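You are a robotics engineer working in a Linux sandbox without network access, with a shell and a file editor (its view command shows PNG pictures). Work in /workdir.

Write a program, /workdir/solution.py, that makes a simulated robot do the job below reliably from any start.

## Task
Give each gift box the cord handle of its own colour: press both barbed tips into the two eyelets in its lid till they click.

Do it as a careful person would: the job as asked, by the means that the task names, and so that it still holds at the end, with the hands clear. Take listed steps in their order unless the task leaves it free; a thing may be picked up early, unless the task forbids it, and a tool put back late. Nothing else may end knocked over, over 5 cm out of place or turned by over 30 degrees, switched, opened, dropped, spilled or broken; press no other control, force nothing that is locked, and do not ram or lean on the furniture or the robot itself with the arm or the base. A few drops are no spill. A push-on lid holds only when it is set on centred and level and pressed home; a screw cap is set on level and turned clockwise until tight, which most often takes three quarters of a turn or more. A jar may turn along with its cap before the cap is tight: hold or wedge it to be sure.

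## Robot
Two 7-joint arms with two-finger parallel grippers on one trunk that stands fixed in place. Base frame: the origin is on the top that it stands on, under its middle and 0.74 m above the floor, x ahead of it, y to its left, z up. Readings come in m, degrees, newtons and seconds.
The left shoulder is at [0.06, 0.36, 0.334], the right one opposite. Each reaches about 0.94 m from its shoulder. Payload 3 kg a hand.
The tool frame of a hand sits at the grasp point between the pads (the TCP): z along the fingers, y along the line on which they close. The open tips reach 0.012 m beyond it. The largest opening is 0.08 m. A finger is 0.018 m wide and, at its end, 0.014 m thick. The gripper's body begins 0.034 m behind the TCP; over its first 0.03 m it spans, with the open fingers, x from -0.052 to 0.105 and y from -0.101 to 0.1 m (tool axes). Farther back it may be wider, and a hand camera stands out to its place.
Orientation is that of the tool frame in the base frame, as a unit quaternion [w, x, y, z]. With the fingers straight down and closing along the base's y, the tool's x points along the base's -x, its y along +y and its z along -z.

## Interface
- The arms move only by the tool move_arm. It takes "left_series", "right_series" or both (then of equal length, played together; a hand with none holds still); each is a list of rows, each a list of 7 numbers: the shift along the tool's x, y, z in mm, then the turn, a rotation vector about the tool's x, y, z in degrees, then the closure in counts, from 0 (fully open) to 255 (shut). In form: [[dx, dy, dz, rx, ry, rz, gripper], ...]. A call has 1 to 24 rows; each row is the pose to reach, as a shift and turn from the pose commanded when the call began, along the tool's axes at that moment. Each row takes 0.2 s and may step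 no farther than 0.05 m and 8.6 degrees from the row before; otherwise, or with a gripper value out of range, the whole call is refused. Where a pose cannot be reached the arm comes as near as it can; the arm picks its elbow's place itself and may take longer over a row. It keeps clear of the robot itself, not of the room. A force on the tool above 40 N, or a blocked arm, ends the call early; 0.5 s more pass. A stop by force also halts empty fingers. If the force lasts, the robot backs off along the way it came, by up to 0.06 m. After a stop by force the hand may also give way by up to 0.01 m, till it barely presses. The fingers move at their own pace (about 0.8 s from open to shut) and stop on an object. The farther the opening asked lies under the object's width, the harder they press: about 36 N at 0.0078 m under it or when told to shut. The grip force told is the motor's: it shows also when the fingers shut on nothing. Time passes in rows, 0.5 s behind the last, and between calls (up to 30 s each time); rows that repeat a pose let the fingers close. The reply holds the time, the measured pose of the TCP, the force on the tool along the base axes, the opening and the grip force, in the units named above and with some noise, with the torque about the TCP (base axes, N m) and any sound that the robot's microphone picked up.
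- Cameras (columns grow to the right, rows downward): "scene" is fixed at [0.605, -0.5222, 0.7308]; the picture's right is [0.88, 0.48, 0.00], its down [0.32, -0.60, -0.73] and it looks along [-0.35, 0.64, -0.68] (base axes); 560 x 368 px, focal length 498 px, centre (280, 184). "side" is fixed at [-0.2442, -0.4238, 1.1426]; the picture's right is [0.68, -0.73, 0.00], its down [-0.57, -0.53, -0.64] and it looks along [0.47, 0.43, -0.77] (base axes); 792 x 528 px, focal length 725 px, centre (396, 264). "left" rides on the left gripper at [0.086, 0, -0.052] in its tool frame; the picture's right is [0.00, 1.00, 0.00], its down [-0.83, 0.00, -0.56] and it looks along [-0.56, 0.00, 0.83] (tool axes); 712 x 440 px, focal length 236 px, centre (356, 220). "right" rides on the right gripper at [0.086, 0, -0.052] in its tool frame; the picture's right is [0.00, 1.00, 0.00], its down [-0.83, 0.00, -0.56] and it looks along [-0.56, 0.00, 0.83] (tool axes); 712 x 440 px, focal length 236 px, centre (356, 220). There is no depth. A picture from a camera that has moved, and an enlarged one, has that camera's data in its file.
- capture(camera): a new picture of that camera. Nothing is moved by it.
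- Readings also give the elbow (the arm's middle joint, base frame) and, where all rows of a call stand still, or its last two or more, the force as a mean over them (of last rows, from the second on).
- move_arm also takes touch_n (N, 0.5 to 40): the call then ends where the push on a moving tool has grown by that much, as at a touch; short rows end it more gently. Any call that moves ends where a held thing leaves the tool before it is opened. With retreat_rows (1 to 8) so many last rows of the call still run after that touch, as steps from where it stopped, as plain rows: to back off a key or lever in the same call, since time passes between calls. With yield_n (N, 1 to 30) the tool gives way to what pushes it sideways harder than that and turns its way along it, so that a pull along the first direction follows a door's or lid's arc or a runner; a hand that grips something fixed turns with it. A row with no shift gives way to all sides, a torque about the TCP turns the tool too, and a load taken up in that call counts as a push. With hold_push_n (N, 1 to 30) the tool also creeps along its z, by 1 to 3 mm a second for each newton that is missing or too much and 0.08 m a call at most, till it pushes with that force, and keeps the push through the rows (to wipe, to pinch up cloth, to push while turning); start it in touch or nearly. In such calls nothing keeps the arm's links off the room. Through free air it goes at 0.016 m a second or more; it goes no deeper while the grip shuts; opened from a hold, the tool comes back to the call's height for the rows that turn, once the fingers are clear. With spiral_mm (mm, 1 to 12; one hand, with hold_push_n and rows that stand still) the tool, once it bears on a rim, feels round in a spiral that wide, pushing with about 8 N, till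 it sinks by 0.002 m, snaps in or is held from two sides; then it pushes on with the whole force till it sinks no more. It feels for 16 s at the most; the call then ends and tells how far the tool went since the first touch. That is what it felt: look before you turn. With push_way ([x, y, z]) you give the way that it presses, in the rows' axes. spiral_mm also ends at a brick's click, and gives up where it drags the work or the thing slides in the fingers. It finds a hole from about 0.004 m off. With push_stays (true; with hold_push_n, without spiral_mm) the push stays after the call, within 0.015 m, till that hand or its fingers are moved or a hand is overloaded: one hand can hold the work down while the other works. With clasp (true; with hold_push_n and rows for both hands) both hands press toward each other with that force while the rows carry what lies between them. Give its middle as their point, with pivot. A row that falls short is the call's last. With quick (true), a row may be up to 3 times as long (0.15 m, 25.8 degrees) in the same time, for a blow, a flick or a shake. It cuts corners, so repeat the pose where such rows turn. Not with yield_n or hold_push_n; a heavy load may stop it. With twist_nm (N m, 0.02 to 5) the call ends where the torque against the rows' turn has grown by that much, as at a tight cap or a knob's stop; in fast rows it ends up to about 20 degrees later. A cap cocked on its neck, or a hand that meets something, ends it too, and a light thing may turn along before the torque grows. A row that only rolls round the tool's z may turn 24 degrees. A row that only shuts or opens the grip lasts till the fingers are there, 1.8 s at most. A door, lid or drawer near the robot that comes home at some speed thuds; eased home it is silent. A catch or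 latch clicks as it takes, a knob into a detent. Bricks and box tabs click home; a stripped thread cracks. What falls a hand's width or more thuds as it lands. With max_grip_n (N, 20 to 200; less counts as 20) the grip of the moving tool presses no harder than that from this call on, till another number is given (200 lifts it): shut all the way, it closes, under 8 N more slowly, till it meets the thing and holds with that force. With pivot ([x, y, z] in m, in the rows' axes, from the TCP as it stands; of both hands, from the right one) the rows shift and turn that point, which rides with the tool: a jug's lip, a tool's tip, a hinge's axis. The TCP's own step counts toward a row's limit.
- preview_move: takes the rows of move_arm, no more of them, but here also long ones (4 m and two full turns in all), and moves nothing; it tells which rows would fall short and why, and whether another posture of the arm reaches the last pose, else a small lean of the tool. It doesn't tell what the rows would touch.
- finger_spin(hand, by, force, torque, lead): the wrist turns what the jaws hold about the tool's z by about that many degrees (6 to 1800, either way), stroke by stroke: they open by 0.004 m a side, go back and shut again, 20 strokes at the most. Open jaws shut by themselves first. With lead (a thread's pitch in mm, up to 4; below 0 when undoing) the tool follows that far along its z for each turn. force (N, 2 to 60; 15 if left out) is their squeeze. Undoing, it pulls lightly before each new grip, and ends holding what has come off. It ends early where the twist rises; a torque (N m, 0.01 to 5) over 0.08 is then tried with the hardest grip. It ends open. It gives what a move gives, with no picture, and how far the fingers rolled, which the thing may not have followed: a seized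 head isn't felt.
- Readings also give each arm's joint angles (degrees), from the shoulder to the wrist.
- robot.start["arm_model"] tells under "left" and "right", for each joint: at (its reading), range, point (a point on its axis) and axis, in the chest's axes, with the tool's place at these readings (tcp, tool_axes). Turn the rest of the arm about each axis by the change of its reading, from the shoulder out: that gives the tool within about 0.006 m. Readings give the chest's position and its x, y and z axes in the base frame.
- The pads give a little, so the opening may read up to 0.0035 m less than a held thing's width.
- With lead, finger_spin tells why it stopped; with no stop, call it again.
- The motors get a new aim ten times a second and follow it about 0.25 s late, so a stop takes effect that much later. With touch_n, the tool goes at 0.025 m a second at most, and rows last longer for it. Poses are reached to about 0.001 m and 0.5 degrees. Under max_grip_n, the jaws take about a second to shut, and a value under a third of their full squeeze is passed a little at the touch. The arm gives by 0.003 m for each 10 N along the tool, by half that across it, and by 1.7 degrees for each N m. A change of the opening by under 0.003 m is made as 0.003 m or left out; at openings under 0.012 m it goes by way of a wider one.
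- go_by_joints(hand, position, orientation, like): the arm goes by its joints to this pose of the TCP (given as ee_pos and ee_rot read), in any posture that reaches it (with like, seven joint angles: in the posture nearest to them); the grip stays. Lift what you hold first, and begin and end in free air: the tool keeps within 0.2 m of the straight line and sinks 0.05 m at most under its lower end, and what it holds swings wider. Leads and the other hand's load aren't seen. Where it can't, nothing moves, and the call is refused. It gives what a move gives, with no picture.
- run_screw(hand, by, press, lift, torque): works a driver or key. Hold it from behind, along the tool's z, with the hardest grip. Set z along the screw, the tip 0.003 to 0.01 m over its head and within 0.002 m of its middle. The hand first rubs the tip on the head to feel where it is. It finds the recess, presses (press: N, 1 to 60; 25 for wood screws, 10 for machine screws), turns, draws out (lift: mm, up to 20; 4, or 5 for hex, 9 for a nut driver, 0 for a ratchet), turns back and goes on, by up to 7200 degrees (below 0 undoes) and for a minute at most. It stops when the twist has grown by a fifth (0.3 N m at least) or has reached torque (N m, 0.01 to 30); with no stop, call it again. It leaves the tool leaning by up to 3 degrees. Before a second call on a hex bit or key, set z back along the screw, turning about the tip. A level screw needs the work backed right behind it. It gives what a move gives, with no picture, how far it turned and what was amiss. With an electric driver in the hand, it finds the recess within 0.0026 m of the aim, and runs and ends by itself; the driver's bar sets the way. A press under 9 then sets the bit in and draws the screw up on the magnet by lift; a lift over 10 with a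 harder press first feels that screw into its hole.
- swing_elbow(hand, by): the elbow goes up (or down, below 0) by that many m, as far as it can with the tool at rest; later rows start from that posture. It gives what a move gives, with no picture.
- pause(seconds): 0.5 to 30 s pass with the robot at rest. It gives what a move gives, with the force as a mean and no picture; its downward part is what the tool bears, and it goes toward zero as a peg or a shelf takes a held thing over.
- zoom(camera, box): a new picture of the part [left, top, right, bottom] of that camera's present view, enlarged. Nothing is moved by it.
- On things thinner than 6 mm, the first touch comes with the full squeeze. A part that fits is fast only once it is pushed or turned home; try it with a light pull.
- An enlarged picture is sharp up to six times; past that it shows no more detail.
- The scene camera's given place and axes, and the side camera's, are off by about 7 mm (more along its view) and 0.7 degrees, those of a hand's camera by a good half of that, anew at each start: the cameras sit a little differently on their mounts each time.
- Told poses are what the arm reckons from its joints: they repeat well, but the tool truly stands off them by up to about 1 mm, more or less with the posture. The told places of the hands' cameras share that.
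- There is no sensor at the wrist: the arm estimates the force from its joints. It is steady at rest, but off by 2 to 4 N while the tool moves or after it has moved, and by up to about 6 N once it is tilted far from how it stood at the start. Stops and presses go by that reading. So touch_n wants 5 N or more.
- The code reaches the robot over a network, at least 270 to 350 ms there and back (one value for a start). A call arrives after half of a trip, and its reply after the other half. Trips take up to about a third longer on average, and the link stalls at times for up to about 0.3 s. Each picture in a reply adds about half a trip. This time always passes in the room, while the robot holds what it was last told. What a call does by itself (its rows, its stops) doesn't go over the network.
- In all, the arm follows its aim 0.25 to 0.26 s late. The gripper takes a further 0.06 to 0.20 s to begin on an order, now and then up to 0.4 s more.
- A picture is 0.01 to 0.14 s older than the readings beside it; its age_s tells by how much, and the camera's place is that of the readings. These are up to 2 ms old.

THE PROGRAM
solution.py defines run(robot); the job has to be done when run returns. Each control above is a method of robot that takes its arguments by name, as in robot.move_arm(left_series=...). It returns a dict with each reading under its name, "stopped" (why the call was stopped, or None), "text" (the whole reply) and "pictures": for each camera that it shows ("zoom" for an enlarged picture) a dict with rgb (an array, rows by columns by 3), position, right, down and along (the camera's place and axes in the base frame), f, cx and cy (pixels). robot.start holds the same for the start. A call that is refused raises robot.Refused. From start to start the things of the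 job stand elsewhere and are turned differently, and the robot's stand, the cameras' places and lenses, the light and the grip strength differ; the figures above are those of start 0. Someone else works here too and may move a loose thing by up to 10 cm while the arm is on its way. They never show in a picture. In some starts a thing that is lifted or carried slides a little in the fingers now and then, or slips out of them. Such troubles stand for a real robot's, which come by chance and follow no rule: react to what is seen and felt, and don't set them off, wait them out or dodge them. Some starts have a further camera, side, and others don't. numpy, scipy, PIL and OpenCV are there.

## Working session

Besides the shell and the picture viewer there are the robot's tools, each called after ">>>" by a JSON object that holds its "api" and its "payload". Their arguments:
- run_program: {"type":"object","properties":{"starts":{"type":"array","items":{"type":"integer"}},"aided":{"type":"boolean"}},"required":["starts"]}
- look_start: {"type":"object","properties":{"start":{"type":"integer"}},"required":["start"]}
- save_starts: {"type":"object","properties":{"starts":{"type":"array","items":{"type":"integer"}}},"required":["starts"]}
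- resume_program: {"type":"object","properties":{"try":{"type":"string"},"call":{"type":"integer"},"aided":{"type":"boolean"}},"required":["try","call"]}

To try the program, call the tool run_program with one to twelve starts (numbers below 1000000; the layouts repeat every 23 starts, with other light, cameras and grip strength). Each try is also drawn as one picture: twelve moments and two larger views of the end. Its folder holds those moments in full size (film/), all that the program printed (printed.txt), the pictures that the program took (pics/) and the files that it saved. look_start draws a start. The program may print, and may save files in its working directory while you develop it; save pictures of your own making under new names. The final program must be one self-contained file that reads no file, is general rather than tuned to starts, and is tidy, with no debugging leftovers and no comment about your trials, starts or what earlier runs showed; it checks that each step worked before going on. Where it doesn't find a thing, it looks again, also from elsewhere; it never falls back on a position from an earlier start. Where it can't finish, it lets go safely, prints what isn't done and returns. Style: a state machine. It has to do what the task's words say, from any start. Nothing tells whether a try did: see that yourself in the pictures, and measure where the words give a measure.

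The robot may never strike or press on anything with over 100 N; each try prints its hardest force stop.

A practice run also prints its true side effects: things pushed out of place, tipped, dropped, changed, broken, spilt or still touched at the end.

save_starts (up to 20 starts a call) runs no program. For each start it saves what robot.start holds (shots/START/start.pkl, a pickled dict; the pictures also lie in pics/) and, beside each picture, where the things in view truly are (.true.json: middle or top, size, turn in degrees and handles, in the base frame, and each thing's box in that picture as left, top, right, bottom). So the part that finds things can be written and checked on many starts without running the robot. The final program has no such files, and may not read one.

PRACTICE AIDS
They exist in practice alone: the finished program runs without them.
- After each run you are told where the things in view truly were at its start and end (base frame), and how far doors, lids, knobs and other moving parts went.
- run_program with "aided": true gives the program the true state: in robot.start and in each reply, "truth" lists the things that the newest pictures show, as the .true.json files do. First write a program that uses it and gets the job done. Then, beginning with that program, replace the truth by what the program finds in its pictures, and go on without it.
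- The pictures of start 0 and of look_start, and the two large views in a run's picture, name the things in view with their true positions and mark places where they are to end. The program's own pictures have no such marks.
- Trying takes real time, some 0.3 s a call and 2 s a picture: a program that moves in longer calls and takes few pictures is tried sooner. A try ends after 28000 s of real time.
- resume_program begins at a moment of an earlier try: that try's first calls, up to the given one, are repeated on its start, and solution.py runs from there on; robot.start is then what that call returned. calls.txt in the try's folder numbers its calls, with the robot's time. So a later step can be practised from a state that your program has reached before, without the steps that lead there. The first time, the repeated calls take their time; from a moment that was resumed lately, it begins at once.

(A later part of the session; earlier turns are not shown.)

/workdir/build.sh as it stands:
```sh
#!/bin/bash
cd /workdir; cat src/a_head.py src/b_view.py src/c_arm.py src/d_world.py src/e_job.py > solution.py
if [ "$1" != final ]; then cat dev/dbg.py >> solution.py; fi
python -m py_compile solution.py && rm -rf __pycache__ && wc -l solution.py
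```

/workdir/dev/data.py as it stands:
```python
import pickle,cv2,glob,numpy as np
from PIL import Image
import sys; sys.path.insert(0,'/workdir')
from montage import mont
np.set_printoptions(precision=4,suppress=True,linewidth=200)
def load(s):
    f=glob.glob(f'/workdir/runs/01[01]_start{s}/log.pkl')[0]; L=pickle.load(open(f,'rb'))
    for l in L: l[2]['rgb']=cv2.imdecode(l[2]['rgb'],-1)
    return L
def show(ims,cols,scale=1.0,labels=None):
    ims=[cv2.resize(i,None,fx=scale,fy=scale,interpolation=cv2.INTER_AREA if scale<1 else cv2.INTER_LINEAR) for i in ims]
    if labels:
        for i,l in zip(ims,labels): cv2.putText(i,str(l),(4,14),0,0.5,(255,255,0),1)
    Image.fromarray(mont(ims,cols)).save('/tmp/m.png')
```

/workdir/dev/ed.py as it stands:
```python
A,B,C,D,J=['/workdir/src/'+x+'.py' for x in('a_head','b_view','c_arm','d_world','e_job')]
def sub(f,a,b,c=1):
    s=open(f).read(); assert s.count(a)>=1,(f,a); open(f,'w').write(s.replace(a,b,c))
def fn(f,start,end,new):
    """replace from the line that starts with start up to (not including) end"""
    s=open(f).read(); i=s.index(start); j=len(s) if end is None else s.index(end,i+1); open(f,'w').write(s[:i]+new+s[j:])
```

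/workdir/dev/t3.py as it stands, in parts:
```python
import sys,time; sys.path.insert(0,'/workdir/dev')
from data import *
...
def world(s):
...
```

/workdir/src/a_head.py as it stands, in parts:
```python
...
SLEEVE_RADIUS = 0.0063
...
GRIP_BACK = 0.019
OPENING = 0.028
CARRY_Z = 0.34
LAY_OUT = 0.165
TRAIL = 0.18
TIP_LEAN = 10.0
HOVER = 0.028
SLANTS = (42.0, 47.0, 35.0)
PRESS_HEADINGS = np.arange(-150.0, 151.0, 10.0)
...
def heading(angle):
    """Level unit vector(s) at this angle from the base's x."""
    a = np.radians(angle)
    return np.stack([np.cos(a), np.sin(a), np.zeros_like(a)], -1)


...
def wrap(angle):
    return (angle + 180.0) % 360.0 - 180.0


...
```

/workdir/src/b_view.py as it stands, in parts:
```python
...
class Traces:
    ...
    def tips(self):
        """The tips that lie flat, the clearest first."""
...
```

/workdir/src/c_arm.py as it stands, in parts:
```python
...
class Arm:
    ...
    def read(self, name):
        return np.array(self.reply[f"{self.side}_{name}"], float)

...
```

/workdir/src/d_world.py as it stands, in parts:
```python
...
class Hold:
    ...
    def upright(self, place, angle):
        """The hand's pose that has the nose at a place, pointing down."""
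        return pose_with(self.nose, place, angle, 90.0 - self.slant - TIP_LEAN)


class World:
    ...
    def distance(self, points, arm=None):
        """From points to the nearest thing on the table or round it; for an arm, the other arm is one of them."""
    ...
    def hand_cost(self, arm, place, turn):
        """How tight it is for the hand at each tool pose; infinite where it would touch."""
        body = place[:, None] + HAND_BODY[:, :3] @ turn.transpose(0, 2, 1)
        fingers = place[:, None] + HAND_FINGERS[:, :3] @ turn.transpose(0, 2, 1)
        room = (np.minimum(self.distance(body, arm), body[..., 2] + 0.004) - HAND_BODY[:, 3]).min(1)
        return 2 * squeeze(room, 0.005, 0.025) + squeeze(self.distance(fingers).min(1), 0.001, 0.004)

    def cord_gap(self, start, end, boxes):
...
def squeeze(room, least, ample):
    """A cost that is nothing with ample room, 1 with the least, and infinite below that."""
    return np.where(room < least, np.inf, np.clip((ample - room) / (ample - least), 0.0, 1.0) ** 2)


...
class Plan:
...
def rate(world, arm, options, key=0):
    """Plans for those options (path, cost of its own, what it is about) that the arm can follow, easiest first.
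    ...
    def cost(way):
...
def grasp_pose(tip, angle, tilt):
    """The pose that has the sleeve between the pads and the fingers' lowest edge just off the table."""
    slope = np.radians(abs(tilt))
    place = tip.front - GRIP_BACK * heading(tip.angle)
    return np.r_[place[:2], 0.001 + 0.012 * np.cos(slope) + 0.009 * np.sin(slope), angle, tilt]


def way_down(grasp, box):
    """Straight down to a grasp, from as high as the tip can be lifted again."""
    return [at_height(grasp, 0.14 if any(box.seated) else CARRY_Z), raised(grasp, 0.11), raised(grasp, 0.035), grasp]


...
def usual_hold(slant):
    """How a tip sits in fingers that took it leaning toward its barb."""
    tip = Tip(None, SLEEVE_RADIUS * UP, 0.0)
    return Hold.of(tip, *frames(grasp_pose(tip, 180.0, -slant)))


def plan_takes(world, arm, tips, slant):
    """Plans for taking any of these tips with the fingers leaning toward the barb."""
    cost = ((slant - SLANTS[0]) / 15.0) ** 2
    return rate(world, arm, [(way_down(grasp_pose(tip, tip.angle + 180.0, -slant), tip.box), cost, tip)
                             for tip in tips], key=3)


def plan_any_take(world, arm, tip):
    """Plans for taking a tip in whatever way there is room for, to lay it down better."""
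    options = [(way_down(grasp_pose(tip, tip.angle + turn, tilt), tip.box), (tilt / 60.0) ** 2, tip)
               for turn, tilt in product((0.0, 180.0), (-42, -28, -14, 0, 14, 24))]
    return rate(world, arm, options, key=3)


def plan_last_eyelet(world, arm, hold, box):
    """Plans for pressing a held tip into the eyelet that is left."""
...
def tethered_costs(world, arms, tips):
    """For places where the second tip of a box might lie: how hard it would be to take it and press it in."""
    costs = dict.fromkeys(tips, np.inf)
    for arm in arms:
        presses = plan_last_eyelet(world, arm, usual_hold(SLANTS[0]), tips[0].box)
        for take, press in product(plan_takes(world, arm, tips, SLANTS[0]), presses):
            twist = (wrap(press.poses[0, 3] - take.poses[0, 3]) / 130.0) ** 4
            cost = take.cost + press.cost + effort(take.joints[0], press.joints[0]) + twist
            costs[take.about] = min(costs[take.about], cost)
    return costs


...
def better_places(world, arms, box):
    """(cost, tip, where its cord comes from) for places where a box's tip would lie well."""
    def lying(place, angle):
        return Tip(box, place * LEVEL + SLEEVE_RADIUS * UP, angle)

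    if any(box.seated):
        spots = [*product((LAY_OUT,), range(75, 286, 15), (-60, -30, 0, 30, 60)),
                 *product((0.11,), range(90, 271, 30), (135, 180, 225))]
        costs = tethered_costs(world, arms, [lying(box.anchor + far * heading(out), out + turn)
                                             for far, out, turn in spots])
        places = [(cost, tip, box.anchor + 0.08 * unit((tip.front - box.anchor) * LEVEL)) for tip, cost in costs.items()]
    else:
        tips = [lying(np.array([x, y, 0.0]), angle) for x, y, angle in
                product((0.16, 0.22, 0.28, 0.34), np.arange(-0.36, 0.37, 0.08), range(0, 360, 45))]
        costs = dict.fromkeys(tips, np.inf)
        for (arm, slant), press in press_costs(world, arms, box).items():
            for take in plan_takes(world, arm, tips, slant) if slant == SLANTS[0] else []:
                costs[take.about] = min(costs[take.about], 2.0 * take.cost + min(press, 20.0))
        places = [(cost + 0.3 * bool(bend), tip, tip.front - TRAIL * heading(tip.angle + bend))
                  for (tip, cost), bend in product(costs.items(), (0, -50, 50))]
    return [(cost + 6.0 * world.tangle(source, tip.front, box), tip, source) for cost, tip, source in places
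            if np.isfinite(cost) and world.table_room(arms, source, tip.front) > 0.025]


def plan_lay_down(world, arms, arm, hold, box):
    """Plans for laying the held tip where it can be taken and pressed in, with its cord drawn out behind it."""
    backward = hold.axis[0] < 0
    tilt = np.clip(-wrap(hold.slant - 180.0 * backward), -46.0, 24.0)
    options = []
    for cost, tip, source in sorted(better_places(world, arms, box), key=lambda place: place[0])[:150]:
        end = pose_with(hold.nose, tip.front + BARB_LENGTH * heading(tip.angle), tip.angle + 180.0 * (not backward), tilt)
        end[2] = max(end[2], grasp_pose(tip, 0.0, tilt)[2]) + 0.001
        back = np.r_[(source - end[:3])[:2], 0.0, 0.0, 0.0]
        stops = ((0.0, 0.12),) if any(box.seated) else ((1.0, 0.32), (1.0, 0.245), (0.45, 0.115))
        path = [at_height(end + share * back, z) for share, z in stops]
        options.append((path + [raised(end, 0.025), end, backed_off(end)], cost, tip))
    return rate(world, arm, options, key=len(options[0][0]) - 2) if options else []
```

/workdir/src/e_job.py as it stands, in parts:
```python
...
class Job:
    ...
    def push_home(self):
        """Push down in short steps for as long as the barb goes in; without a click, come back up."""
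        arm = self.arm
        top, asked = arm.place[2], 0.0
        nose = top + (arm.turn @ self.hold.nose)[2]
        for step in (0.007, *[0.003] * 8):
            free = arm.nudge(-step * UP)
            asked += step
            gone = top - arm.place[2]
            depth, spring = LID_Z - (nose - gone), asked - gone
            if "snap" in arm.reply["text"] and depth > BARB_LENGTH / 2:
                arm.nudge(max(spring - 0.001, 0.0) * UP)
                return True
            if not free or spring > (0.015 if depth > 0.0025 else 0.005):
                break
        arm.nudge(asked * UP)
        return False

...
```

```bash
cd /workdir && cat > /tmp/e.py <<'EOF'
import sys; sys.path.insert(0,'/workdir/dev')
from ed import *
sub(A,"TIP_LEAN = 10.0\n","")
sub(D,"90.0 - self.slant - TIP_LEAN","90.0 - self.slant")
sub(A,"SLANTS = (42.0, 47.0, 35.0)","SLANTS = (43.0, 50.0, 36.0)")
sub(D,'''        return 2 * squeeze(room, 0.005, 0.025) + squeeze(self.distance(fingers).min(1), 0.001, 0.004)
''','''        cost = 2 * squeeze(room, 0.005, 0.025) + squeeze(self.distance(fingers).min(1), 0.001, 0.004)
        low = body[..., 2] < 2.2 * SLEEVE_RADIUS
        for tip in self.tips if low.any() else []:
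            cost[low.nonzero()[0][np.linalg.norm(body[low] - tip.middle, axis=1) < 0.03]] = np.inf
        return cost
''')
sub(D,'''    for arm in arms:
        presses = plan_last_eyelet(world, arm, usual_hold(SLANTS[0]), tips[0].box)
        for take, press in product(plan_takes(world, arm, tips, SLANTS[0]), presses):''','''    for arm, slant in product(arms, SLANTS[:2]):
        presses = plan_last_eyelet(world, arm, usual_hold(slant), tips[0].box)
        for take, press in product(plan_takes(world, arm, tips, slant), presses):''')
sub(D,"if slant == SLANTS[0] else []:","if slant in SLANTS[:2] else []:")
sub(D,"np.clip(-wrap(hold.slant - 180.0 * backward), -46.0, 24.0)","np.clip(-wrap(hold.slant - 180.0 * backward), -50.0, 24.0)")
sub(J,'''            if not free or spring > (0.015 if depth > 0.0025 else 0.005):''','''            if not free or (arm.read("wrist_force")[2] > 33.0 if depth > 0.0025 else spring > 0.005):''')
EOF
python /tmp/e.py && python dev/t3.py 0 1 2 3 4 5 2>&1 | cut -c1-200 > /tmp/o1.txt & 
cd /workdir && sleep 2 && python dev/t3.py 6 7 8 9 10 11 2>&1 | cut -c1-200 > /tmp/o2.txt; wait; cat /tmp/o1.txt /tmp/o2.txt
```

```text
0 box -81.5 [0.45 0.24] 101 [(1, 120, 1.3), (1, 135, 2.1), (1, 105, 2.1), (1, 90, 4.1)] 0.7 3.4
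     tip [0.3  0.05] 8 cov 0 cr 0.0  | r DIRECT tilt -36 c2.2 | l DIRECT tilt -43 c3.8
     tip [ 0.31 -0.01] 8 cov 0 cr 0.0  | r DIRECT tilt -36 c2.3 | l DIRECT tilt -43 c3.6
0 box -23.5 [0.44 0.04] 96 [(1, 165, 2.4), (1, 150, 4.2), (0, 210, 4.5), (0, 135, 4.8)] 0.7 4.0
     tip [ 0.32 -0.13] 14 cov 0 cr 0.0  | r relay tilt -14 c6.6 | l relay tilt 0 c6.3
     tip [ 0.3  -0.07] 14 cov 0 cr 0.0  | r relay tilt -14 c6.4 | l relay tilt 0 c6.3
        lay [(array([ 0.34, -0.36]), 225, array([ 0.47, -0.23]), 4.4), (array([ 0.34, -0.36]), 225, array([ 0.32, -0.18]), 4.6)] 6.8
0 box 132.5 [ 0.45 -0.13] 63 [(0, 240, 1.5), (0, 225, 1.5), (0, 255, 2.2), (0, 210, 2.2)] 0.7 4.1
     tip [0.32 0.3 ] -29 cov 0 cr 0.0  | r relay tilt -14 c5.3 | l relay tilt -28 c6.3
     tip [0.29 0.25] -28 cov 0 cr 0.0  | r relay tilt 14 c5.2 | l relay tilt -28 c5.8
        lay [(array([0.22, 0.12]), 180, array([0.34, 0.26]), 3.0), (array([0.28, 0.2 ]), 45, array([0.15, 0.07]), 3.1)] 6.8
1 box -79.5 [0.42 0.1 ] 118 [(1, 135, 1.9), (1, 120, 2.0), (1, 150, 2.0), (1, 105, 2.0)] 0.7 4.4
     tip [ 0.33 -0.02] -18 cov 1 cr 11.0  | r DIRECT tilt -36 c3.4 | l DIRECT tilt -36 c2.5
     tip [ 0.31 -0.08] -15 cov 1 cr 11.0  | r DIRECT tilt -36 c3.6 | l DIRECT tilt -36 c2.5
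1 box -22.5 [ 0.41 -0.06] 101 [(0, 210, 2.5), (0, 195, 2.7), (0, 225, 4.2), (0, 240, 4.8)] 0.7 3.8
     tip [ 0.25 -0.13] 33 cov 0 cr 0.0  | r relay tilt -28 c6.7 | l relay tilt 0 c6.4
     tip [ 0.28 -0.19] 32 cov 0 cr 0.0  | r relay tilt -28 c6.8 | l relay tilt 0 c6.4
        lay [(array([ 0.22, -0.2 ]), 180, array([ 0.4, -0.2]), 4.0), (array([ 0.22, -0.12]), 180, array([ 0.34, -0.26]), 4.3)] 6.8
1 box 130.5 [ 0.45 -0.28] 76 [(0, 225, 1.2), (0, 240, 1.3), (0, 210, 2.1), (0, 180, 2.1)] 0.7 2.9
     tip [ 0.25 -0.01] 25 cov 0 cr 7.0  | r relay tilt -14 c5.2 | l DIRECT tilt -36 c2.2
     tip [0.22 0.04] 31 cov 0 cr 7.0  | r relay tilt 0 c5.2 | l relay tilt -14 c5.4
2 box -82.5 [0.47 0.21] 85 [(1, 165, 2.3), (1, 180, 2.5), (1, 120, 2.9), (0, 150, 4.1)] 0.6 3.6
     tip [0.29 0.01] 14 cov 0 cr 0.0  | r DIRECT tilt -43 c3.3 | l DIRECT tilt -43 c3.9
     tip [ 0.31 -0.05] 16 cov 0 cr 0.0  | r relay tilt -14 c5.9 | l DIRECT tilt -43 c3.9
2 box -25.5 [0.43 0.05] 72 [(0, 165, 2.7), (0, 240, 4.8), (1, 120, 4.8), (1, 180, 5.3)] 0.7 3.8
     tip [ 0.34 -0.16] -6 cov 0 cr 0.0  | r relay tilt 0 c7.6 | l DIRECT tilt -43 c4.0
     tip [ 0.34 -0.1 ] -7 cov 0 cr 0.0  | r DIRECT tilt -43 c4.6 | l DIRECT tilt -43 c4.0
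2 box 134.5 [ 0.44 -0.13] 74 [(0, 240, 1.4), (0, 225, 1.5), (0, 255, 2.1), (0, 210, 2.8)] 0.7 4.4
     tip [0.29 0.13] 5 cov 0 cr 0.0  | r DIRECT tilt -36 c2.4 | l relay tilt -28 c5.5
     tip [0.29 0.19] 6 cov 0 cr 0.0  | r DIRECT tilt -36 c3.3 | l relay tilt -28 c5.8
3 box -81.5 [0.44 0.23] 70 [(0, 150, 2.2), (1, 150, 2.3), (1, 165, 2.3), (0, 165, 2.8)] 0.7 3.3
     tip [0.27 0.09] 20 cov 0 cr 0.0  | r DIRECT tilt -43 c5.4 | l DIRECT tilt -36 c7.2
     tip [0.29 0.03] 19 cov 0 cr 0.0  | r DIRECT tilt -43 c4.7 | l DIRECT tilt -43 c6.7
3 box -24.5 [0.42 0.04] 60 [(0, 210, 2.3), (0, 195, 3.1), (0, 225, 4.2), (0, 105, 4.8)] 0.7 4.2
     tip [ 0.29 -0.11] -17 cov 0 cr 0.0  | r DIRECT tilt -43 c4.2 | l DIRECT tilt -43 c2.6
     tip [ 0.27 -0.16] -16 cov 0 cr 0.0  | r relay tilt -28 c6.5 | l DIRECT tilt -43 c2.6
3 box 132.5 [ 0.43 -0.2 ] 86 [(0, 240, 1.5), (0, 180, 1.6), (0, 255, 2.1), (0, 195, 2.3)] 0.8 3.8
     tip [0.27 0.19] -8 cov 0 cr 0.0  | r relay tilt 0 c5.8 | l relay tilt -28 c6.5
     tip [0.26 0.13] -9 cov 0 cr 0.0  | r DIRECT tilt -36 c2.6 | l relay tilt -28 c6.2
4 box -85.5 [0.42 0.09] 85 [(0, 165, 2.4), (1, 180, 2.4), (1, 165, 2.5), (1, 120, 2.9)] 0.7 3.8
     tip [ 0.35 -0.04] 7 cov 0 cr 0.0  | r DIRECT tilt -43 c3.8 | l DIRECT tilt -43 c5.0
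     tip [ 0.36 -0.1 ] 7 cov 0 cr 0.0  | r relay tilt -14 c6.9 | l DIRECT tilt -36 c5.2
4 box -27.5 [ 0.43 -0.08] 88 [(0, 225, 4.8), (0, 210, 4.9), (0, 195, 7.0), (1, 165, 8.8)] 0.5 2.9
     tip [ 0.29 -0.15] 17 cov 0 cr 0.0  | r relay tilt -28 c9.0 | l relay tilt 0 c8.7
     tip [ 0.31 -0.21] 17 cov 0 cr 0.0  | r relay tilt -14 c9.6 | l relay tilt 0 c8.7
        lay [(array([ 0.16, -0.2 ]), 225, array([ 0.34, -0.22]), 9.0), (array([ 0.16, -0.2 ]), 225, array([ 0.34, -0.22]), 9.0)] 5.9
4 box 135.5 [ 0.43 -0.23] 104 [(0, 195, 1.7), (0, 210, 2.4), (0, 240, 3.1), (0, 180, 3.4)] 0.6 2.7
     tip [ 0.25 -0.02] -4 cov 0 cr 0.0  | r relay tilt 14 c7.7 | l DIRECT tilt -36 c5.2
     tip [0.26 0.04] -6 cov 0 cr 0.0  | r relay tilt 0 c7.6 | l relay tilt -14 c7.7
5 box -82.5 [0.32 0.12] 93 [(1, 120, 1.7), (1, 105, 2.3), (0, 195, 2.5), (0, 180, 4.0)] 0.8 3.5
     tip [ 0.24 -0.05] 27 cov 0 cr 0.0  | r relay tilt -14 c7.8 | l DIRECT tilt -36 c4.7
     tip [0.22 0.  ] 27 cov 0 cr 0.0  | r relay tilt -14 c7.1 | l relay tilt -14 c7.1
5 box -24.5 [ 0.35 -0.05] 74 [(0, 210, 4.8), (0, 225, 4.8), (0, 120, 4.8), (0, 195, 5.2)] 0.5 2.9
     tip [ 0.11 -0.17] 0 cov 0 cr 0.0 
     tip [ 0.11 -0.11] 0 cov 0 cr 0.0  | r relay tilt -42 c12.0 | l relay tilt -42 c11.3
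        lay [] 3.7
5 box 133.5 [ 0.34 -0.21] 96 [(0, 180, 2.7), (1, 195, 3.3), (0, 240, 3.4), (1, 180, 3.6)] 0.6 2.5
     tip [0.17 0.19] 39 cov 0 cr 0.0 
     tip [0.21 0.14] 41 cov 0 cr 0.0  | r relay tilt -28 c9.1
        lay [(array([ 0.16, -0.12]), 180, array([ 0.28, -0.26]), 11.5), (array([ 0.16, -0.12]), 180, array([ 0.28, -0.26]), 12.5)] 3.7
6 box -77.5 [0.45 0.1 ] 112 [(1, 120, 1.6), (1, 135, 1.7), (1, 105, 2.3), (1, 150, 2.4)] 0.8 5.0
     tip [ 0.32 -0.15] -24 cov 1 cr 11.0  | r DIRECT tilt -43 c3.4 | l DIRECT tilt -43 c2.9
     tip [ 0.35 -0.09] -24 cov 1 cr 11.0  | r DIRECT tilt -43 c2.1 | l DIRECT tilt -43 c2.9
6 box -19.5 [ 0.44 -0.09] 109 [(1, 240, 5.1), (0, 210, 5.3), (1, 165, 6.0), (0, 150, 8.8)] 0.6 3.8
     tip [ 0.22 -0.13] -3 cov 0 cr 0.0  | r relay tilt -28 c9.7 | l DIRECT tilt -36 c7.6
     tip [ 0.21 -0.19] -4 cov 0 cr 0.0  | r relay tilt -42 c10.2 | l relay tilt -28 c9.2
6 box 129.5 [ 0.41 -0.28] 87 [(0, 180, 1.5), (0, 240, 1.7), (0, 255, 1.8), (0, 165, 2.2)] 0.8 2.6
     tip [0.32 0.03] -11 cov 0 cr 0.0  | r DIRECT tilt -50 c5.6 | l DIRECT tilt -50 c5.4
     tip [0.34 0.08] -13 cov 0 cr 0.0  | r DIRECT tilt -50 c5.6 | l relay tilt -14 c7.1
7 box -83.5 [0.42 0.17] 81 [(1, 165, 1.6), (1, 105, 2.1), (1, 180, 2.2), (1, 120, 2.2)] 0.8 3.8
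     tip [0.37 0.03] 30 cov 0 cr 0.0  | r DIRECT tilt -36 c3.5 | l DIRECT tilt -36 c2.8
     tip [0.35 0.08] 27 cov 0 cr 0.0  | r DIRECT tilt -36 c3.5 | l DIRECT tilt -36 c2.8
7 box -23.5 [0.46 0.01] 86 [(0, 195, 4.4), (0, 210, 4.8), (0, 225, 4.8), (1, 225, 5.1)] 0.5 2.7
     tip [ 0.31 -0.13] 28 cov 0 cr 0.0  | r relay tilt 0 c9.6 | l relay tilt -14 c8.3
     tip [ 0.34 -0.19] 26 cov 0 cr 0.0  | l relay tilt -14 c8.4
        lay [(array([ 0.34, -0.12]), 0, array([ 0.16, -0.12]), 6.6), (array([ 0.28, -0.2 ]), 315, array([ 0.15, -0.07]), 6.6)] 5.8
7 box 132.5 [ 0.43 -0.17] 69 [(0, 225, 1.5), (0, 240, 1.6), (0, 255, 2.3), (0, 210, 2.3)] 0.7 3.8
     tip [0.2  0.08] -13 cov 0 cr 0.0  | r relay tilt 0 c5.8 | l relay tilt -28 c6.3
     tip [0.22 0.14] -13 cov 0 cr 0.0  | r relay tilt 0 c5.8 | l relay tilt -28 c6.6
        lay [(array([0.34, 0.36]), 135, array([0.32, 0.18]), 3.8), (array([0.22, 0.28]), 135, array([0.35, 0.15]), 3.8)] 7.1
8 box -79.5 [0.35 0.25] 84 [(1, 120, 3.5), (0, 180, 3.5), (1, 195, 4.3), (1, 105, 4.4)] 0.5 1.9
     tip [ 0.21 -0.02] 10 cov 1 cr 4.0  | r relay tilt -14 c12.0 | l relay tilt -14 c11.4
     tip [0.2  0.04] 12 cov 1 cr 4.0  | r relay tilt -14 c11.4 | l relay tilt -28 c11.7
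        lay [(array([0.28, 0.12]), 0, array([ 0.16, -0.02]), 18.4), (array([0.28, 0.12]), 0, array([ 0.16, -0.02]), 18.8)] 3.1
8 box -22.5 [0.34 0.09] 90 [(1, 135, 5.9), (0, 195, 7.5), (0, 180, 9.1), (1, 180, 9.7)] 0.5 2.7
     tip [0.16 0.  ] 31 cov 0 cr 7.0  | r relay tilt 24 c13.3 | l relay tilt 24 c13.4
     tip [ 0.17 -0.06] 21 cov 0 cr 7.0  | r relay tilt -28 c13.3 | l relay tilt -14 c13.1
        lay [(array([ 0.16, -0.12]), 180, array([ 0.28, -0.26]), 17.6), (array([ 0.16, -0.12]), 180, array([ 0.28, -0.26]), 17.6)] 3.9
8 box 130.5 [ 0.33 -0.05] 93 [(0, 255, 2.3), (0, 240, 2.4), (0, 195, 2.6), (0, 270, 4.2)] 0.7 3.3
     tip [0.25 0.16] 11 cov 0 cr 0.0  | r relay tilt 0 c7.0
     tip [0.26 0.11] 10 cov 0 cr 0.0  | r DIRECT tilt -43 c6.3 | l relay tilt 0 c8.9
9 box -85.5 [0.45 0.17] 64 [(1, 150, 1.7), (0, 150, 2.1), (0, 165, 2.2), (1, 165, 2.3)] 0.7 3.6
     tip [ 0.38 -0.04] 18 cov 0 cr 0.0  | r DIRECT tilt -43 c3.1 | l DIRECT tilt -43 c5.3
     tip [ 0.4 -0.1] 19 cov 0 cr 0.0 
9 box -27.5 [ 0.45 -0.  ] 87 [(0, 135, 4.8), (1, 150, 4.8), (1, 180, 4.8), (0, 150, 5.0)] 0.5 3.1
     tip [ 0.25 -0.12] 22 cov 0 cr 0.0  | r relay tilt -28 c9.0 | l relay tilt 0 c8.7
     tip [ 0.28 -0.17] 26 cov 0 cr 0.0  | r relay tilt -28 c9.1 | l relay tilt 0 c8.7
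        lay [(array([0.28, 0.04]), 45, array([ 0.15, -0.09]), 8.6), (array([0.28, 0.04]), 45, array([ 0.15, -0.09]), 8.8)] 5.9
9 box 135.5 [ 0.42 -0.23] 110 [(1, 210, 2.1), (0, 195, 2.2), (0, 210, 2.3), (1, 195, 2.3)] 0.8 3.4
     tip [0.2  0.05] -33 cov 0 cr 0.0  | r relay tilt 0 c7.2 | l relay tilt -28 c7.4
     tip [0.23 0.1 ] -30 cov 0 cr 0.0  | r DIRECT tilt -36 c6.3 | l relay tilt -28 c7.4
10 box -76.5 [0.45 0.18] 62 [(1, 150, 1.7), (0, 150, 2.2), (0, 165, 2.2), (1, 165, 2.3)] 0.7 3.8
     tip [ 0.34 -0.04] -12 cov 0 cr 7.0  | r DIRECT tilt -43 c2.8 | l relay tilt 14 c5.5
     tip [ 0.33 -0.1 ] -15 cov 0 cr 7.0  | r DIRECT tilt -36 c3.4 | l relay tilt 14 c5.5
10 box -20.5 [ 0.43 -0.04] 67 [(0, 240, 4.8), (0, 255, 4.8), (1, 120, 4.8), (0, 225, 4.9)] 0.6 3.6
     tip [ 0.26 -0.15] 19 cov 0 cr 0.0  | r relay tilt -28 c9.0 | l relay tilt 0 c8.5
     tip [ 0.24 -0.1 ] 18 cov 0 cr 0.0  | r relay tilt -28 c8.8 | l DIRECT tilt -36 c5.5
10 box 130.5 [ 0.47 -0.19] 86 [(0, 180, 1.7), (0, 240, 2.1), (0, 225, 2.2), (0, 195, 2.4)] 0.6 3.4
     tip [0.29 0.11] 38 cov 0 cr 0.0  | r DIRECT tilt -36 c3.1 | l DIRECT tilt -43 c2.4
     tip [0.33 0.06] 38 cov 0 cr 0.0  | r DIRECT tilt -43 c3.2 | l DIRECT tilt -43 c2.3
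11 box -73.5 [0.45 0.22] 63 [(1, 150, 1.7), (0, 150, 2.1), (1, 165, 2.2), (1, 135, 2.4)] 0.7 3.4
     tip [0.33 0.  ] -13 cov 0 cr 7.0  | r DIRECT tilt -43 c3.1 | l DIRECT tilt -43 c4.5
     tip [0.34 0.06] -12 cov 0 cr 7.0  | r DIRECT tilt -43 c3.1 | l DIRECT tilt -43 c5.8
11 box -18.5 [0.46 0.03] 86 [(0, 210, 4.8), (1, 135, 4.8), (1, 225, 5.2), (0, 195, 5.3)] 0.5 3.2
     tip [ 0.3  -0.07] 0 cov 0 cr 0.0  | r DIRECT tilt -50 c8.2 | l DIRECT tilt -50 c7.0
     tip [ 0.29 -0.13] -3 cov 0 cr 0.0  | r relay tilt -28 c8.8 | l DIRECT tilt -50 c6.7
11 box 126.5 [ 0.45 -0.12] 100 [(0, 195, 1.8), (0, 255, 2.4), (0, 240, 2.4), (0, 210, 2.5)] 0.7 3.9
     tip [0.27 0.18] -10 cov 0 cr 0.0  | r relay tilt 0 c5.4 | l relay tilt -28 c6.1
     tip [0.25 0.12] -11 cov 0 cr 0.0  | r DIRECT tilt -36 c3.1 | l relay tilt -28 c5.8
```

```bash
cd /workdir && cat > /tmp/e.py <<'EOF'
import sys; sys.path.insert(0,'/workdir/dev')
from ed import *
sub(D,'''        cost = 2 * squeeze(room, 0.005, 0.025) + squeeze(self.distance(fingers).min(1), 0.001, 0.004)
        low = body[..., 2] < 2.2 * SLEEVE_RADIUS
        for tip in self.tips if low.any() else []:
            cost[low.nonzero()[0][np.linalg.norm(body[low] - tip.middle, axis=1) < 0.03]] = np.inf
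        return cost
''','''        return 2 * squeeze(room, 0.005, 0.025) + squeeze(self.distance(fingers).min(1), 0.001, 0.004)
''')
fn(D,"def plan_takes(","def plan_any_take",'''def plan_takes(world, arm, tips, slant):
    """Plans for taking any of these tips with the fingers leaning toward the barb."""
    def has_room(tip):
        """At the steepest slant the hand's heel is too low to pass over another tip."""
        heel = tip.front - HEEL_BACK * heading(tip.angle)
        return slant < max(SLANTS) or all(np.linalg.norm(other.middle - heel) > 0.04
                                          for other in world.tips if other.box is not tip.box)

    cost = ((slant - SLANTS[0]) / 15.0) ** 2
    return rate(world, arm, [(way_down(grasp_pose(tip, tip.angle + 180.0, -slant), tip.box), cost, tip)
                             for tip in filter(has_room, tips)], key=3)


''')
sub(A,"OPENING = 0.028\n","HEEL_BACK = 0.088\nOPENING = 0.028\n")
EOF
python /tmp/e.py && sed -i 's/^SLANTS = .*/SLANTS = (50.0, 49.0)/' src/a_head.py && ./build.sh && sed -i 's/^SLANTS = .*/SLANTS = (43.0, 50.0, 36.0)/' src/a_head.py
```

```text
1541 solution.py
```

>>> {"api": "run_program", "payload": {"starts": [0,3], "aided": true}}

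```text
start 0: the program ran to its end; ended at 703 s after 423 calls; force stops 0; side effects: none; picture: runs/015_start0/film.png
truly, at the start (base frame, m): purple cord handle middle [0.228, 0.011, 0.003]; purple cord tip middle [0.293, 0.051, 0.007], turned -81.0 degrees; purple cord tip middle [0.302, -0.008, 0.007], turned -81.0 degrees; pink cord handle middle [0.237, -0.12, 0.003]; pink cord tip middle [0.296, -0.073, 0.007], turned -75.0 degrees; pink cord tip middle [0.312, -0.131, 0.007], turned -75.0 degrees; green cord handle middle [0.24, 0.312, 0.003]; green cord tip middle [0.316, 0.306, 0.007], turned -118.0 degrees; green cord tip middle [0.288, 0.253, 0.007], turned -118.0 degrees; purple cord spool middle [0.635, 0.53, 0.045], turned -90.0 degrees; purple gift box middle [0.449, 0.236, 0.03], turned -78.0 degrees; handle chart middle [0.613, 0.127, 0.113], turned -92.0 degrees; green gift box middle [0.445, -0.124, 0.03], turned -117.0 degrees; pink gift box middle [0.435, 0.044, 0.03], turned -84.0 degrees; green webbing roll middle [0.625, -0.38, 0.013], turned -90.0 degrees
truly, at the end (base frame, m): purple cord handle middle [0.398, 0.308, 0.041]; purple cord tip middle [0.307, 0.356, 0.006], turned -73.0 degrees; purple cord tip middle [0.441, 0.272, 0.066], turned 140.0 degrees; pink cord handle middle [0.445, -0.043, 0.031]; pink cord tip middle [0.387, -0.132, 0.006], turned -48.0 degrees; pink cord tip middle [0.439, 0.008, 0.066], turned 108.0 degrees; green cord handle middle [0.434, -0.208, 0.037]; green cord tip middle [0.466, -0.308, 0.007], turned 35.0 degrees; green cord tip middle [0.429, -0.156, 0.066], turned 111.0 degrees
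Not done: 1 of 2 tips aren't in the box at [0.45 0.24].
Not done: 1 of 2 tips aren't in the box at [0.44 0.04].
Not done: 1 of 2 tips aren't in the box at [ 0.44 -0.12].
703 s ScagClmPo ScagCLo ScagCLo ScagCLo ScagCLo ScagCLo ScagClmPo ScagCLo ScagCLo ScagClmPo ScagCLo ScagCLo ScagCLo ScagCLo ScagCLo ScagCLo ScScSF [1, 1, 1]

start 3: the program ran to its end; ended at 804 s after 425 calls; force stops 0; side effects: none; picture: runs/015_start3/film.png
truly, at the start (base frame, m): purple cord handle middle [0.209, 0.035, 0.003]; purple cord tip middle [0.265, 0.085, 0.007], turned -72.0 degrees; purple cord tip middle [0.284, 0.029, 0.007], turned -72.0 degrees; pink cord handle middle [0.202, -0.114, 0.003]; pink cord tip middle [0.278, -0.105, 0.007], turned -106.0 degrees; pink cord tip middle [0.261, -0.162, 0.007], turned -106.0 degrees; green cord handle middle [0.189, 0.175, 0.003]; green cord tip middle [0.262, 0.195, 0.007], turned -99.0 degrees; green cord tip middle [0.253, 0.135, 0.007], turned -99.0 degrees; purple cord spool middle [0.635, 0.48, 0.045], turned -90.0 degrees; handle chart middle [0.61, -0.008, 0.113], turned -87.0 degrees; purple gift box middle [0.44, 0.228, 0.03], turned -110.0 degrees; green gift box middle [0.425, -0.196, 0.03], turned -94.0 degrees; pink gift box middle [0.416, 0.037, 0.03], turned -120.0 degrees; green webbing roll middle [0.625, -0.43, 0.013], turned -90.0 degrees
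truly, at the end (base frame, m): purple cord handle middle [0.467, 0.249, 0.079]; purple cord tip middle [0.452, 0.262, 0.066], turned -136.0 degrees; purple cord tip middle [0.427, 0.195, 0.066], turned 98.0 degrees; pink cord handle middle [0.408, 0.02, 0.074]; pink cord tip middle [0.433, 0.069, 0.066], turned 107.0 degrees; pink cord tip middle [0.398, 0.006, 0.066], turned 19.0 degrees; green cord handle middle [0.389, -0.185, 0.042]; green cord tip middle [0.325, -0.12, 0.007], turned 100.0 degrees; green cord tip middle [0.423, -0.232, 0.066], turned 10.0 degrees; pink gift box middle [0.416, 0.038, 0.03], turned -120.0 degrees; handle chart middle [0.61, -0.008, 0.113], turned -87.0 degrees; green gift box middle [0.425, -0.196, 0.03], turned -94.0 degrees
803 s ScagClmPo ScaScagCLo ScagClmPo ScaScagCLo ScagClmPo ScagCLo ScagCLo ScagCLo ScagClmPo ScaScaScaScagCLo ScagCLo ScagCLo ScagClClClmPo ScaS [2, 2, 1]
```

```bash
cd /workdir && grep -E "^[a-z_]+ @|hold|plan|STOPP|REFUS|tips|short" runs/015_start0/log.txt | cut -c1-190 | head -120
```

```text
start @0.0 #0
find_boxes @11.1 #5
calibrate @13.5 #7
survey @45.1 #28
  tips -80 [ 0.308 -0.007] 8 s1.25 c0; -80 [0.299 0.053] 9 s1.25 c0; -23 [ 0.302 -0.07 ] 17 s1.16 c0; -23 [ 0.318 -0.128] 15 s1.16 c0; 132 [0.321 0.304] -29 s1.18 c0; 132 [0.292 0.251] -29 s
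choose @48.3 #30
  plan right hue -80 cost 6.4 first [  0.289  -0.009   0.34  187.887 -49.   ] last [  0.289  -0.009   0.016 187.887 -49.   ] about 
approach @48.3 #30
grasp @72.9 #39
    hold [13.156   0.     29.5486] 48.9 -> [13.3409 -0.0975 29.6666] 49.0
carry @75.7 #42
    hold [13.3409 -0.0975 29.6666] 49.0 -> [13.1318  0.6526 29.2186] 49.2
  plan right hue -80 cost 5.2 first [ 0.313  0.141  0.32  50.     5.84 ] last [ 0.411  0.235  0.15  50.    40.84 ] about 1
locate_eyelet @86.1 #46
    hold [13.1318  0.6526 29.2186] 49.2 -> [12.8329 -0.5092 29.0175] 49.2
aim @92.4 #50
    hold [12.8329 -0.5092 29.0175] 49.2 -> [12.793  -1.1547 28.9713] 48.8
press @92.4 #52
let_go @103.7 #60
survey @108.8 #63
  tips -80 [0.326 0.17 ] 176 s1.17 c0; -23 [ 0.303 -0.071] 15 s1.07 c0; -23 [ 0.319 -0.129] 13 s1.03 c0; 132 [0.322 0.303] -29 s1.12 c0; 132 [0.294 0.25 ] -29 s1.08 c0
choose @112.0 #65
  plan right hue -80 cost 2.5 first [  0.345   0.169   0.14  356.193   0.   ] last [  0.345   0.169   0.013 356.193   0.   ] about 
approach @112.0 #65
grasp @129.2 #73
    hold [30.5168 -0.      6.961 ] 0.1 -> [29.8172  0.3075  6.2803] 0.1
carry @132.1 #76
    hold [29.8172  0.3075  6.2803] 0.1 -> [29.6379 -0.0368  6.4211] 0.1
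  plan right hue -80 cost 2.5 first [  0.345   0.169   0.14  356.193   0.   ] last [  0.345   0.169   0.013 356.193   0.   ] about 
lay_down @134.6 #78
let_go @142.6 #82
survey @147.6 #85
  tips -80 [0.302 0.351] -165 s1.11 c0; -23 [ 0.303 -0.071] 17 s1.07 c0; -23 [ 0.319 -0.129] 15 s1.06 c0; 132 [0.294 0.25 ] -27 s1.11 c0; 132 [0.322 0.303] -26 s1.09 c0
choose @150.3 #87
  plan right hue -80 cost 3.5 first [ 0.321  0.356  0.14  14.601  0.   ] last [ 0.321  0.356  0.013 14.601  0.   ] about 
approach @150.3 #87
grasp @166.8 #95
    hold [30.2711  0.      6.4441] 0.1 -> [29.1213  0.3375  5.6886] 0.1
carry @169.9 #98
    hold [29.1213  0.3375  5.6886] 0.1 -> [28.401   0.4056  5.0285] 0.1
  plan right hue -80 cost 3.5 first [ 0.321  0.356  0.14  14.601  0.   ] last [ 0.321  0.356  0.013 14.601  0.   ] about 
lay_down @172.3 #100
let_go @179.2 #104
survey @184.3 #107
  tips -80 [0.302 0.354] -167 s1.08 c0; -23 [ 0.304 -0.071] 16 s1.06 c0; -23 [ 0.319 -0.129] 15 s1.06 c0; 132 [0.322 0.304] -28 s1.12 c0; 132 [0.294 0.251] -28 s1.09 c0
choose @186.9 #109
  plan right hue -80 cost 4.5 first [ 0.321  0.358  0.14  13.392  0.   ] last [ 0.321  0.358  0.013 13.392  0.   ] about 
approach @186.9 #109
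grasp @203.9 #117
    hold [30.4962  0.      6.2242] 0.0 -> [29.7582 -0.2325  5.7563] 0.0
carry @206.9 #120
    hold [29.7582 -0.2325  5.7563] 0.0 -> [29.1537  0.1046  5.2526] 0.0
  plan right hue -80 cost 4.5 first [ 0.321  0.358  0.14  13.392  0.   ] last [ 0.321  0.358  0.013 13.392  0.   ] about 
lay_down @209.4 #122
let_go @216.4 #126
survey @221.4 #129
  tips -80 [0.302 0.353] -166 s1.12 c0; -23 [ 0.304 -0.071] 16 s1.07 c0; -23 [ 0.319 -0.129] 15 s1.06 c0; 132 [0.322 0.303] -29 s1.12 c0; 132 [0.294 0.25 ] -28 s1.09 c0
choose @224.1 #131
  plan right hue -80 cost 5.5 first [ 0.321  0.357  0.14  14.482  0.   ] last [ 0.321  0.357  0.013 14.482  0.   ] about 
approach @224.1 #131
grasp @241.4 #139
    hold [30.5027  0.      6.5606] 0.1 -> [29.7522 -0.1725  5.82  ] -0.1
carry @244.4 #142
    hold [29.7522 -0.1725  5.82  ] -0.1 -> [29.5384 -0.173   5.9946] -0.1
  plan right hue -80 cost 5.5 first [ 0.321  0.357  0.14  14.482  0.   ] last [ 0.321  0.357  0.013 14.482  0.   ] about 
lay_down @247.1 #144
let_go @254.3 #148
survey @259.4 #151
  tips -80 [0.303 0.354] -166 s1.09 c0; -23 [ 0.319 -0.129] 15 s1.06 c0; -23 [ 0.303 -0.071] 17 s1.04 c0; 132 [0.322 0.303] -27 s1.11 c0; 132 [0.294 0.25 ] -29 s1.08 c0
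choose @262.0 #153
  plan right hue -80 cost 6.5 first [ 0.321  0.359  0.14  14.467  0.   ] last [ 0.321  0.359  0.013 14.467  0.   ] about 
approach @262.0 #153
grasp @279.3 #161
    hold [31.5712  0.      7.2177] 0.2 -> [30.6024 -0.165   6.4677] 0.2
carry @282.4 #164
    hold [30.6024 -0.165   6.4677] 0.2 -> [30.5265  0.007   6.8156] 0.2
  plan right hue -80 cost 6.5 first [ 0.321  0.359  0.14  14.467  0.   ] last [ 0.321  0.359  0.013 14.467  0.   ] about 
lay_down @284.7 #166
let_go @291.6 #170
survey @296.6 #173
  tips -80 [0.303 0.353] -165 s1.08 c0; -23 [ 0.304 -0.071] 18 s1.04 c0; -23 [ 0.319 -0.129] 15 s1.02 c0; 132 [0.322 0.304] -27 s1.12 c0; 132 [0.293 0.25 ] -29 s1.11 c0
choose @299.3 #175
  plan left hue -23 cost 6.8 first [  0.301  -0.134   0.34  195.098 -49.   ] last [  0.301  -0.134   0.016 195.098 -49.   ] about 
approach @299.3 #175
grasp @320.8 #184
    hold [13.4206 -0.     29.53  ] 48.7 -> [13.5064 -0.75   29.3442] 48.5
carry @323.8 #187
    hold [13.5064 -0.75   29.3442] 48.5 -> [13.4768 -0.48   29.2954] 48.5
  plan left hue -23 cost 6.1 first [ 0.343 -0.147  0.32  20.     6.549] last [ 0.393 -0.009  0.149 20.    41.549] about 0
locate_eyelet @335.7 #191
    hold [13.4768 -0.48   29.2954] 48.5 -> [13.0928  1.0195 28.8694] 48.2
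aim @341.6 #195
    hold [13.0928  1.0195 28.8694] 48.2 -> [13.4272  0.7045 29.2903] 48.2
press @341.6 #197
let_go @351.8 #204
survey @357.2 #207
  tips -80 [0.3   0.354] -163 s1.15 c0; -23 [ 0.381 -0.136] -132 s1.17 c0; 132 [0.292 0.252] -28 s1.17 c0; 132 [0.321 0.304] -28 s1.16 c0
choose @360.0 #209
  plan right hue -80 cost 7.7 first [ 0.318  0.36   0.14  17.462  0.   ] last [ 0.318  0.36   0.013 17.462  0.   ] about 
approach @360.0 #209
grasp @378.3 #218
    hold [30.9751 -0.      6.0468] -0.1 -> [31.0646  0.405   6.1593] -0.1
carry @381.4 #221
    hold [31.0646  0.405   6.1593] -0.1 -> [30.3694  0.037   5.1149] -0.1
  plan right hue -80 cost 7.7 first [ 0.318  0.36   0.14  17.462  0.   ] last [ 0.318  0.36   0.013 17.462  0.   ] about 
lay_down @383.9 #223
let_go @391.2 #227
survey @396.3 #230
  tips -80 [0.3   0.354] -167 s1.02 c0; -23 [ 0.381 -0.137] -125 s1.03 c0; 132 [0.322 0.303] -29 s1.10 c0; 132 [0.294 0.25 ] -29 s1.08 c0
choose @399.0 #232
  plan right hue 132 cost 8.4 first [  0.277   0.259   0.34  151.317  14.   ] last [  0.277   0.259   0.015 151.317  14.   ] about 
approach @399.0 #232
grasp @415.7 #240
    hold [31.5696 -0.      0.6216] -13.7 -> [31.3259 -0.4125  0.4876] -13.7
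carry @418.7 #243
    hold [31.3259 -0.4125  0.4876] -13.7 -> [31.6244 -0.1727  0.9447] -13.7
  plan right hue 132 cost 8.4 first [  0.277   0.259   0.34  151.317  14.   ] last [  0.277   0.259   0.015 151.317  14.   ] about 
lay_down @422.4 #245
let_go @439.2 #249
survey @444.5 #252
```

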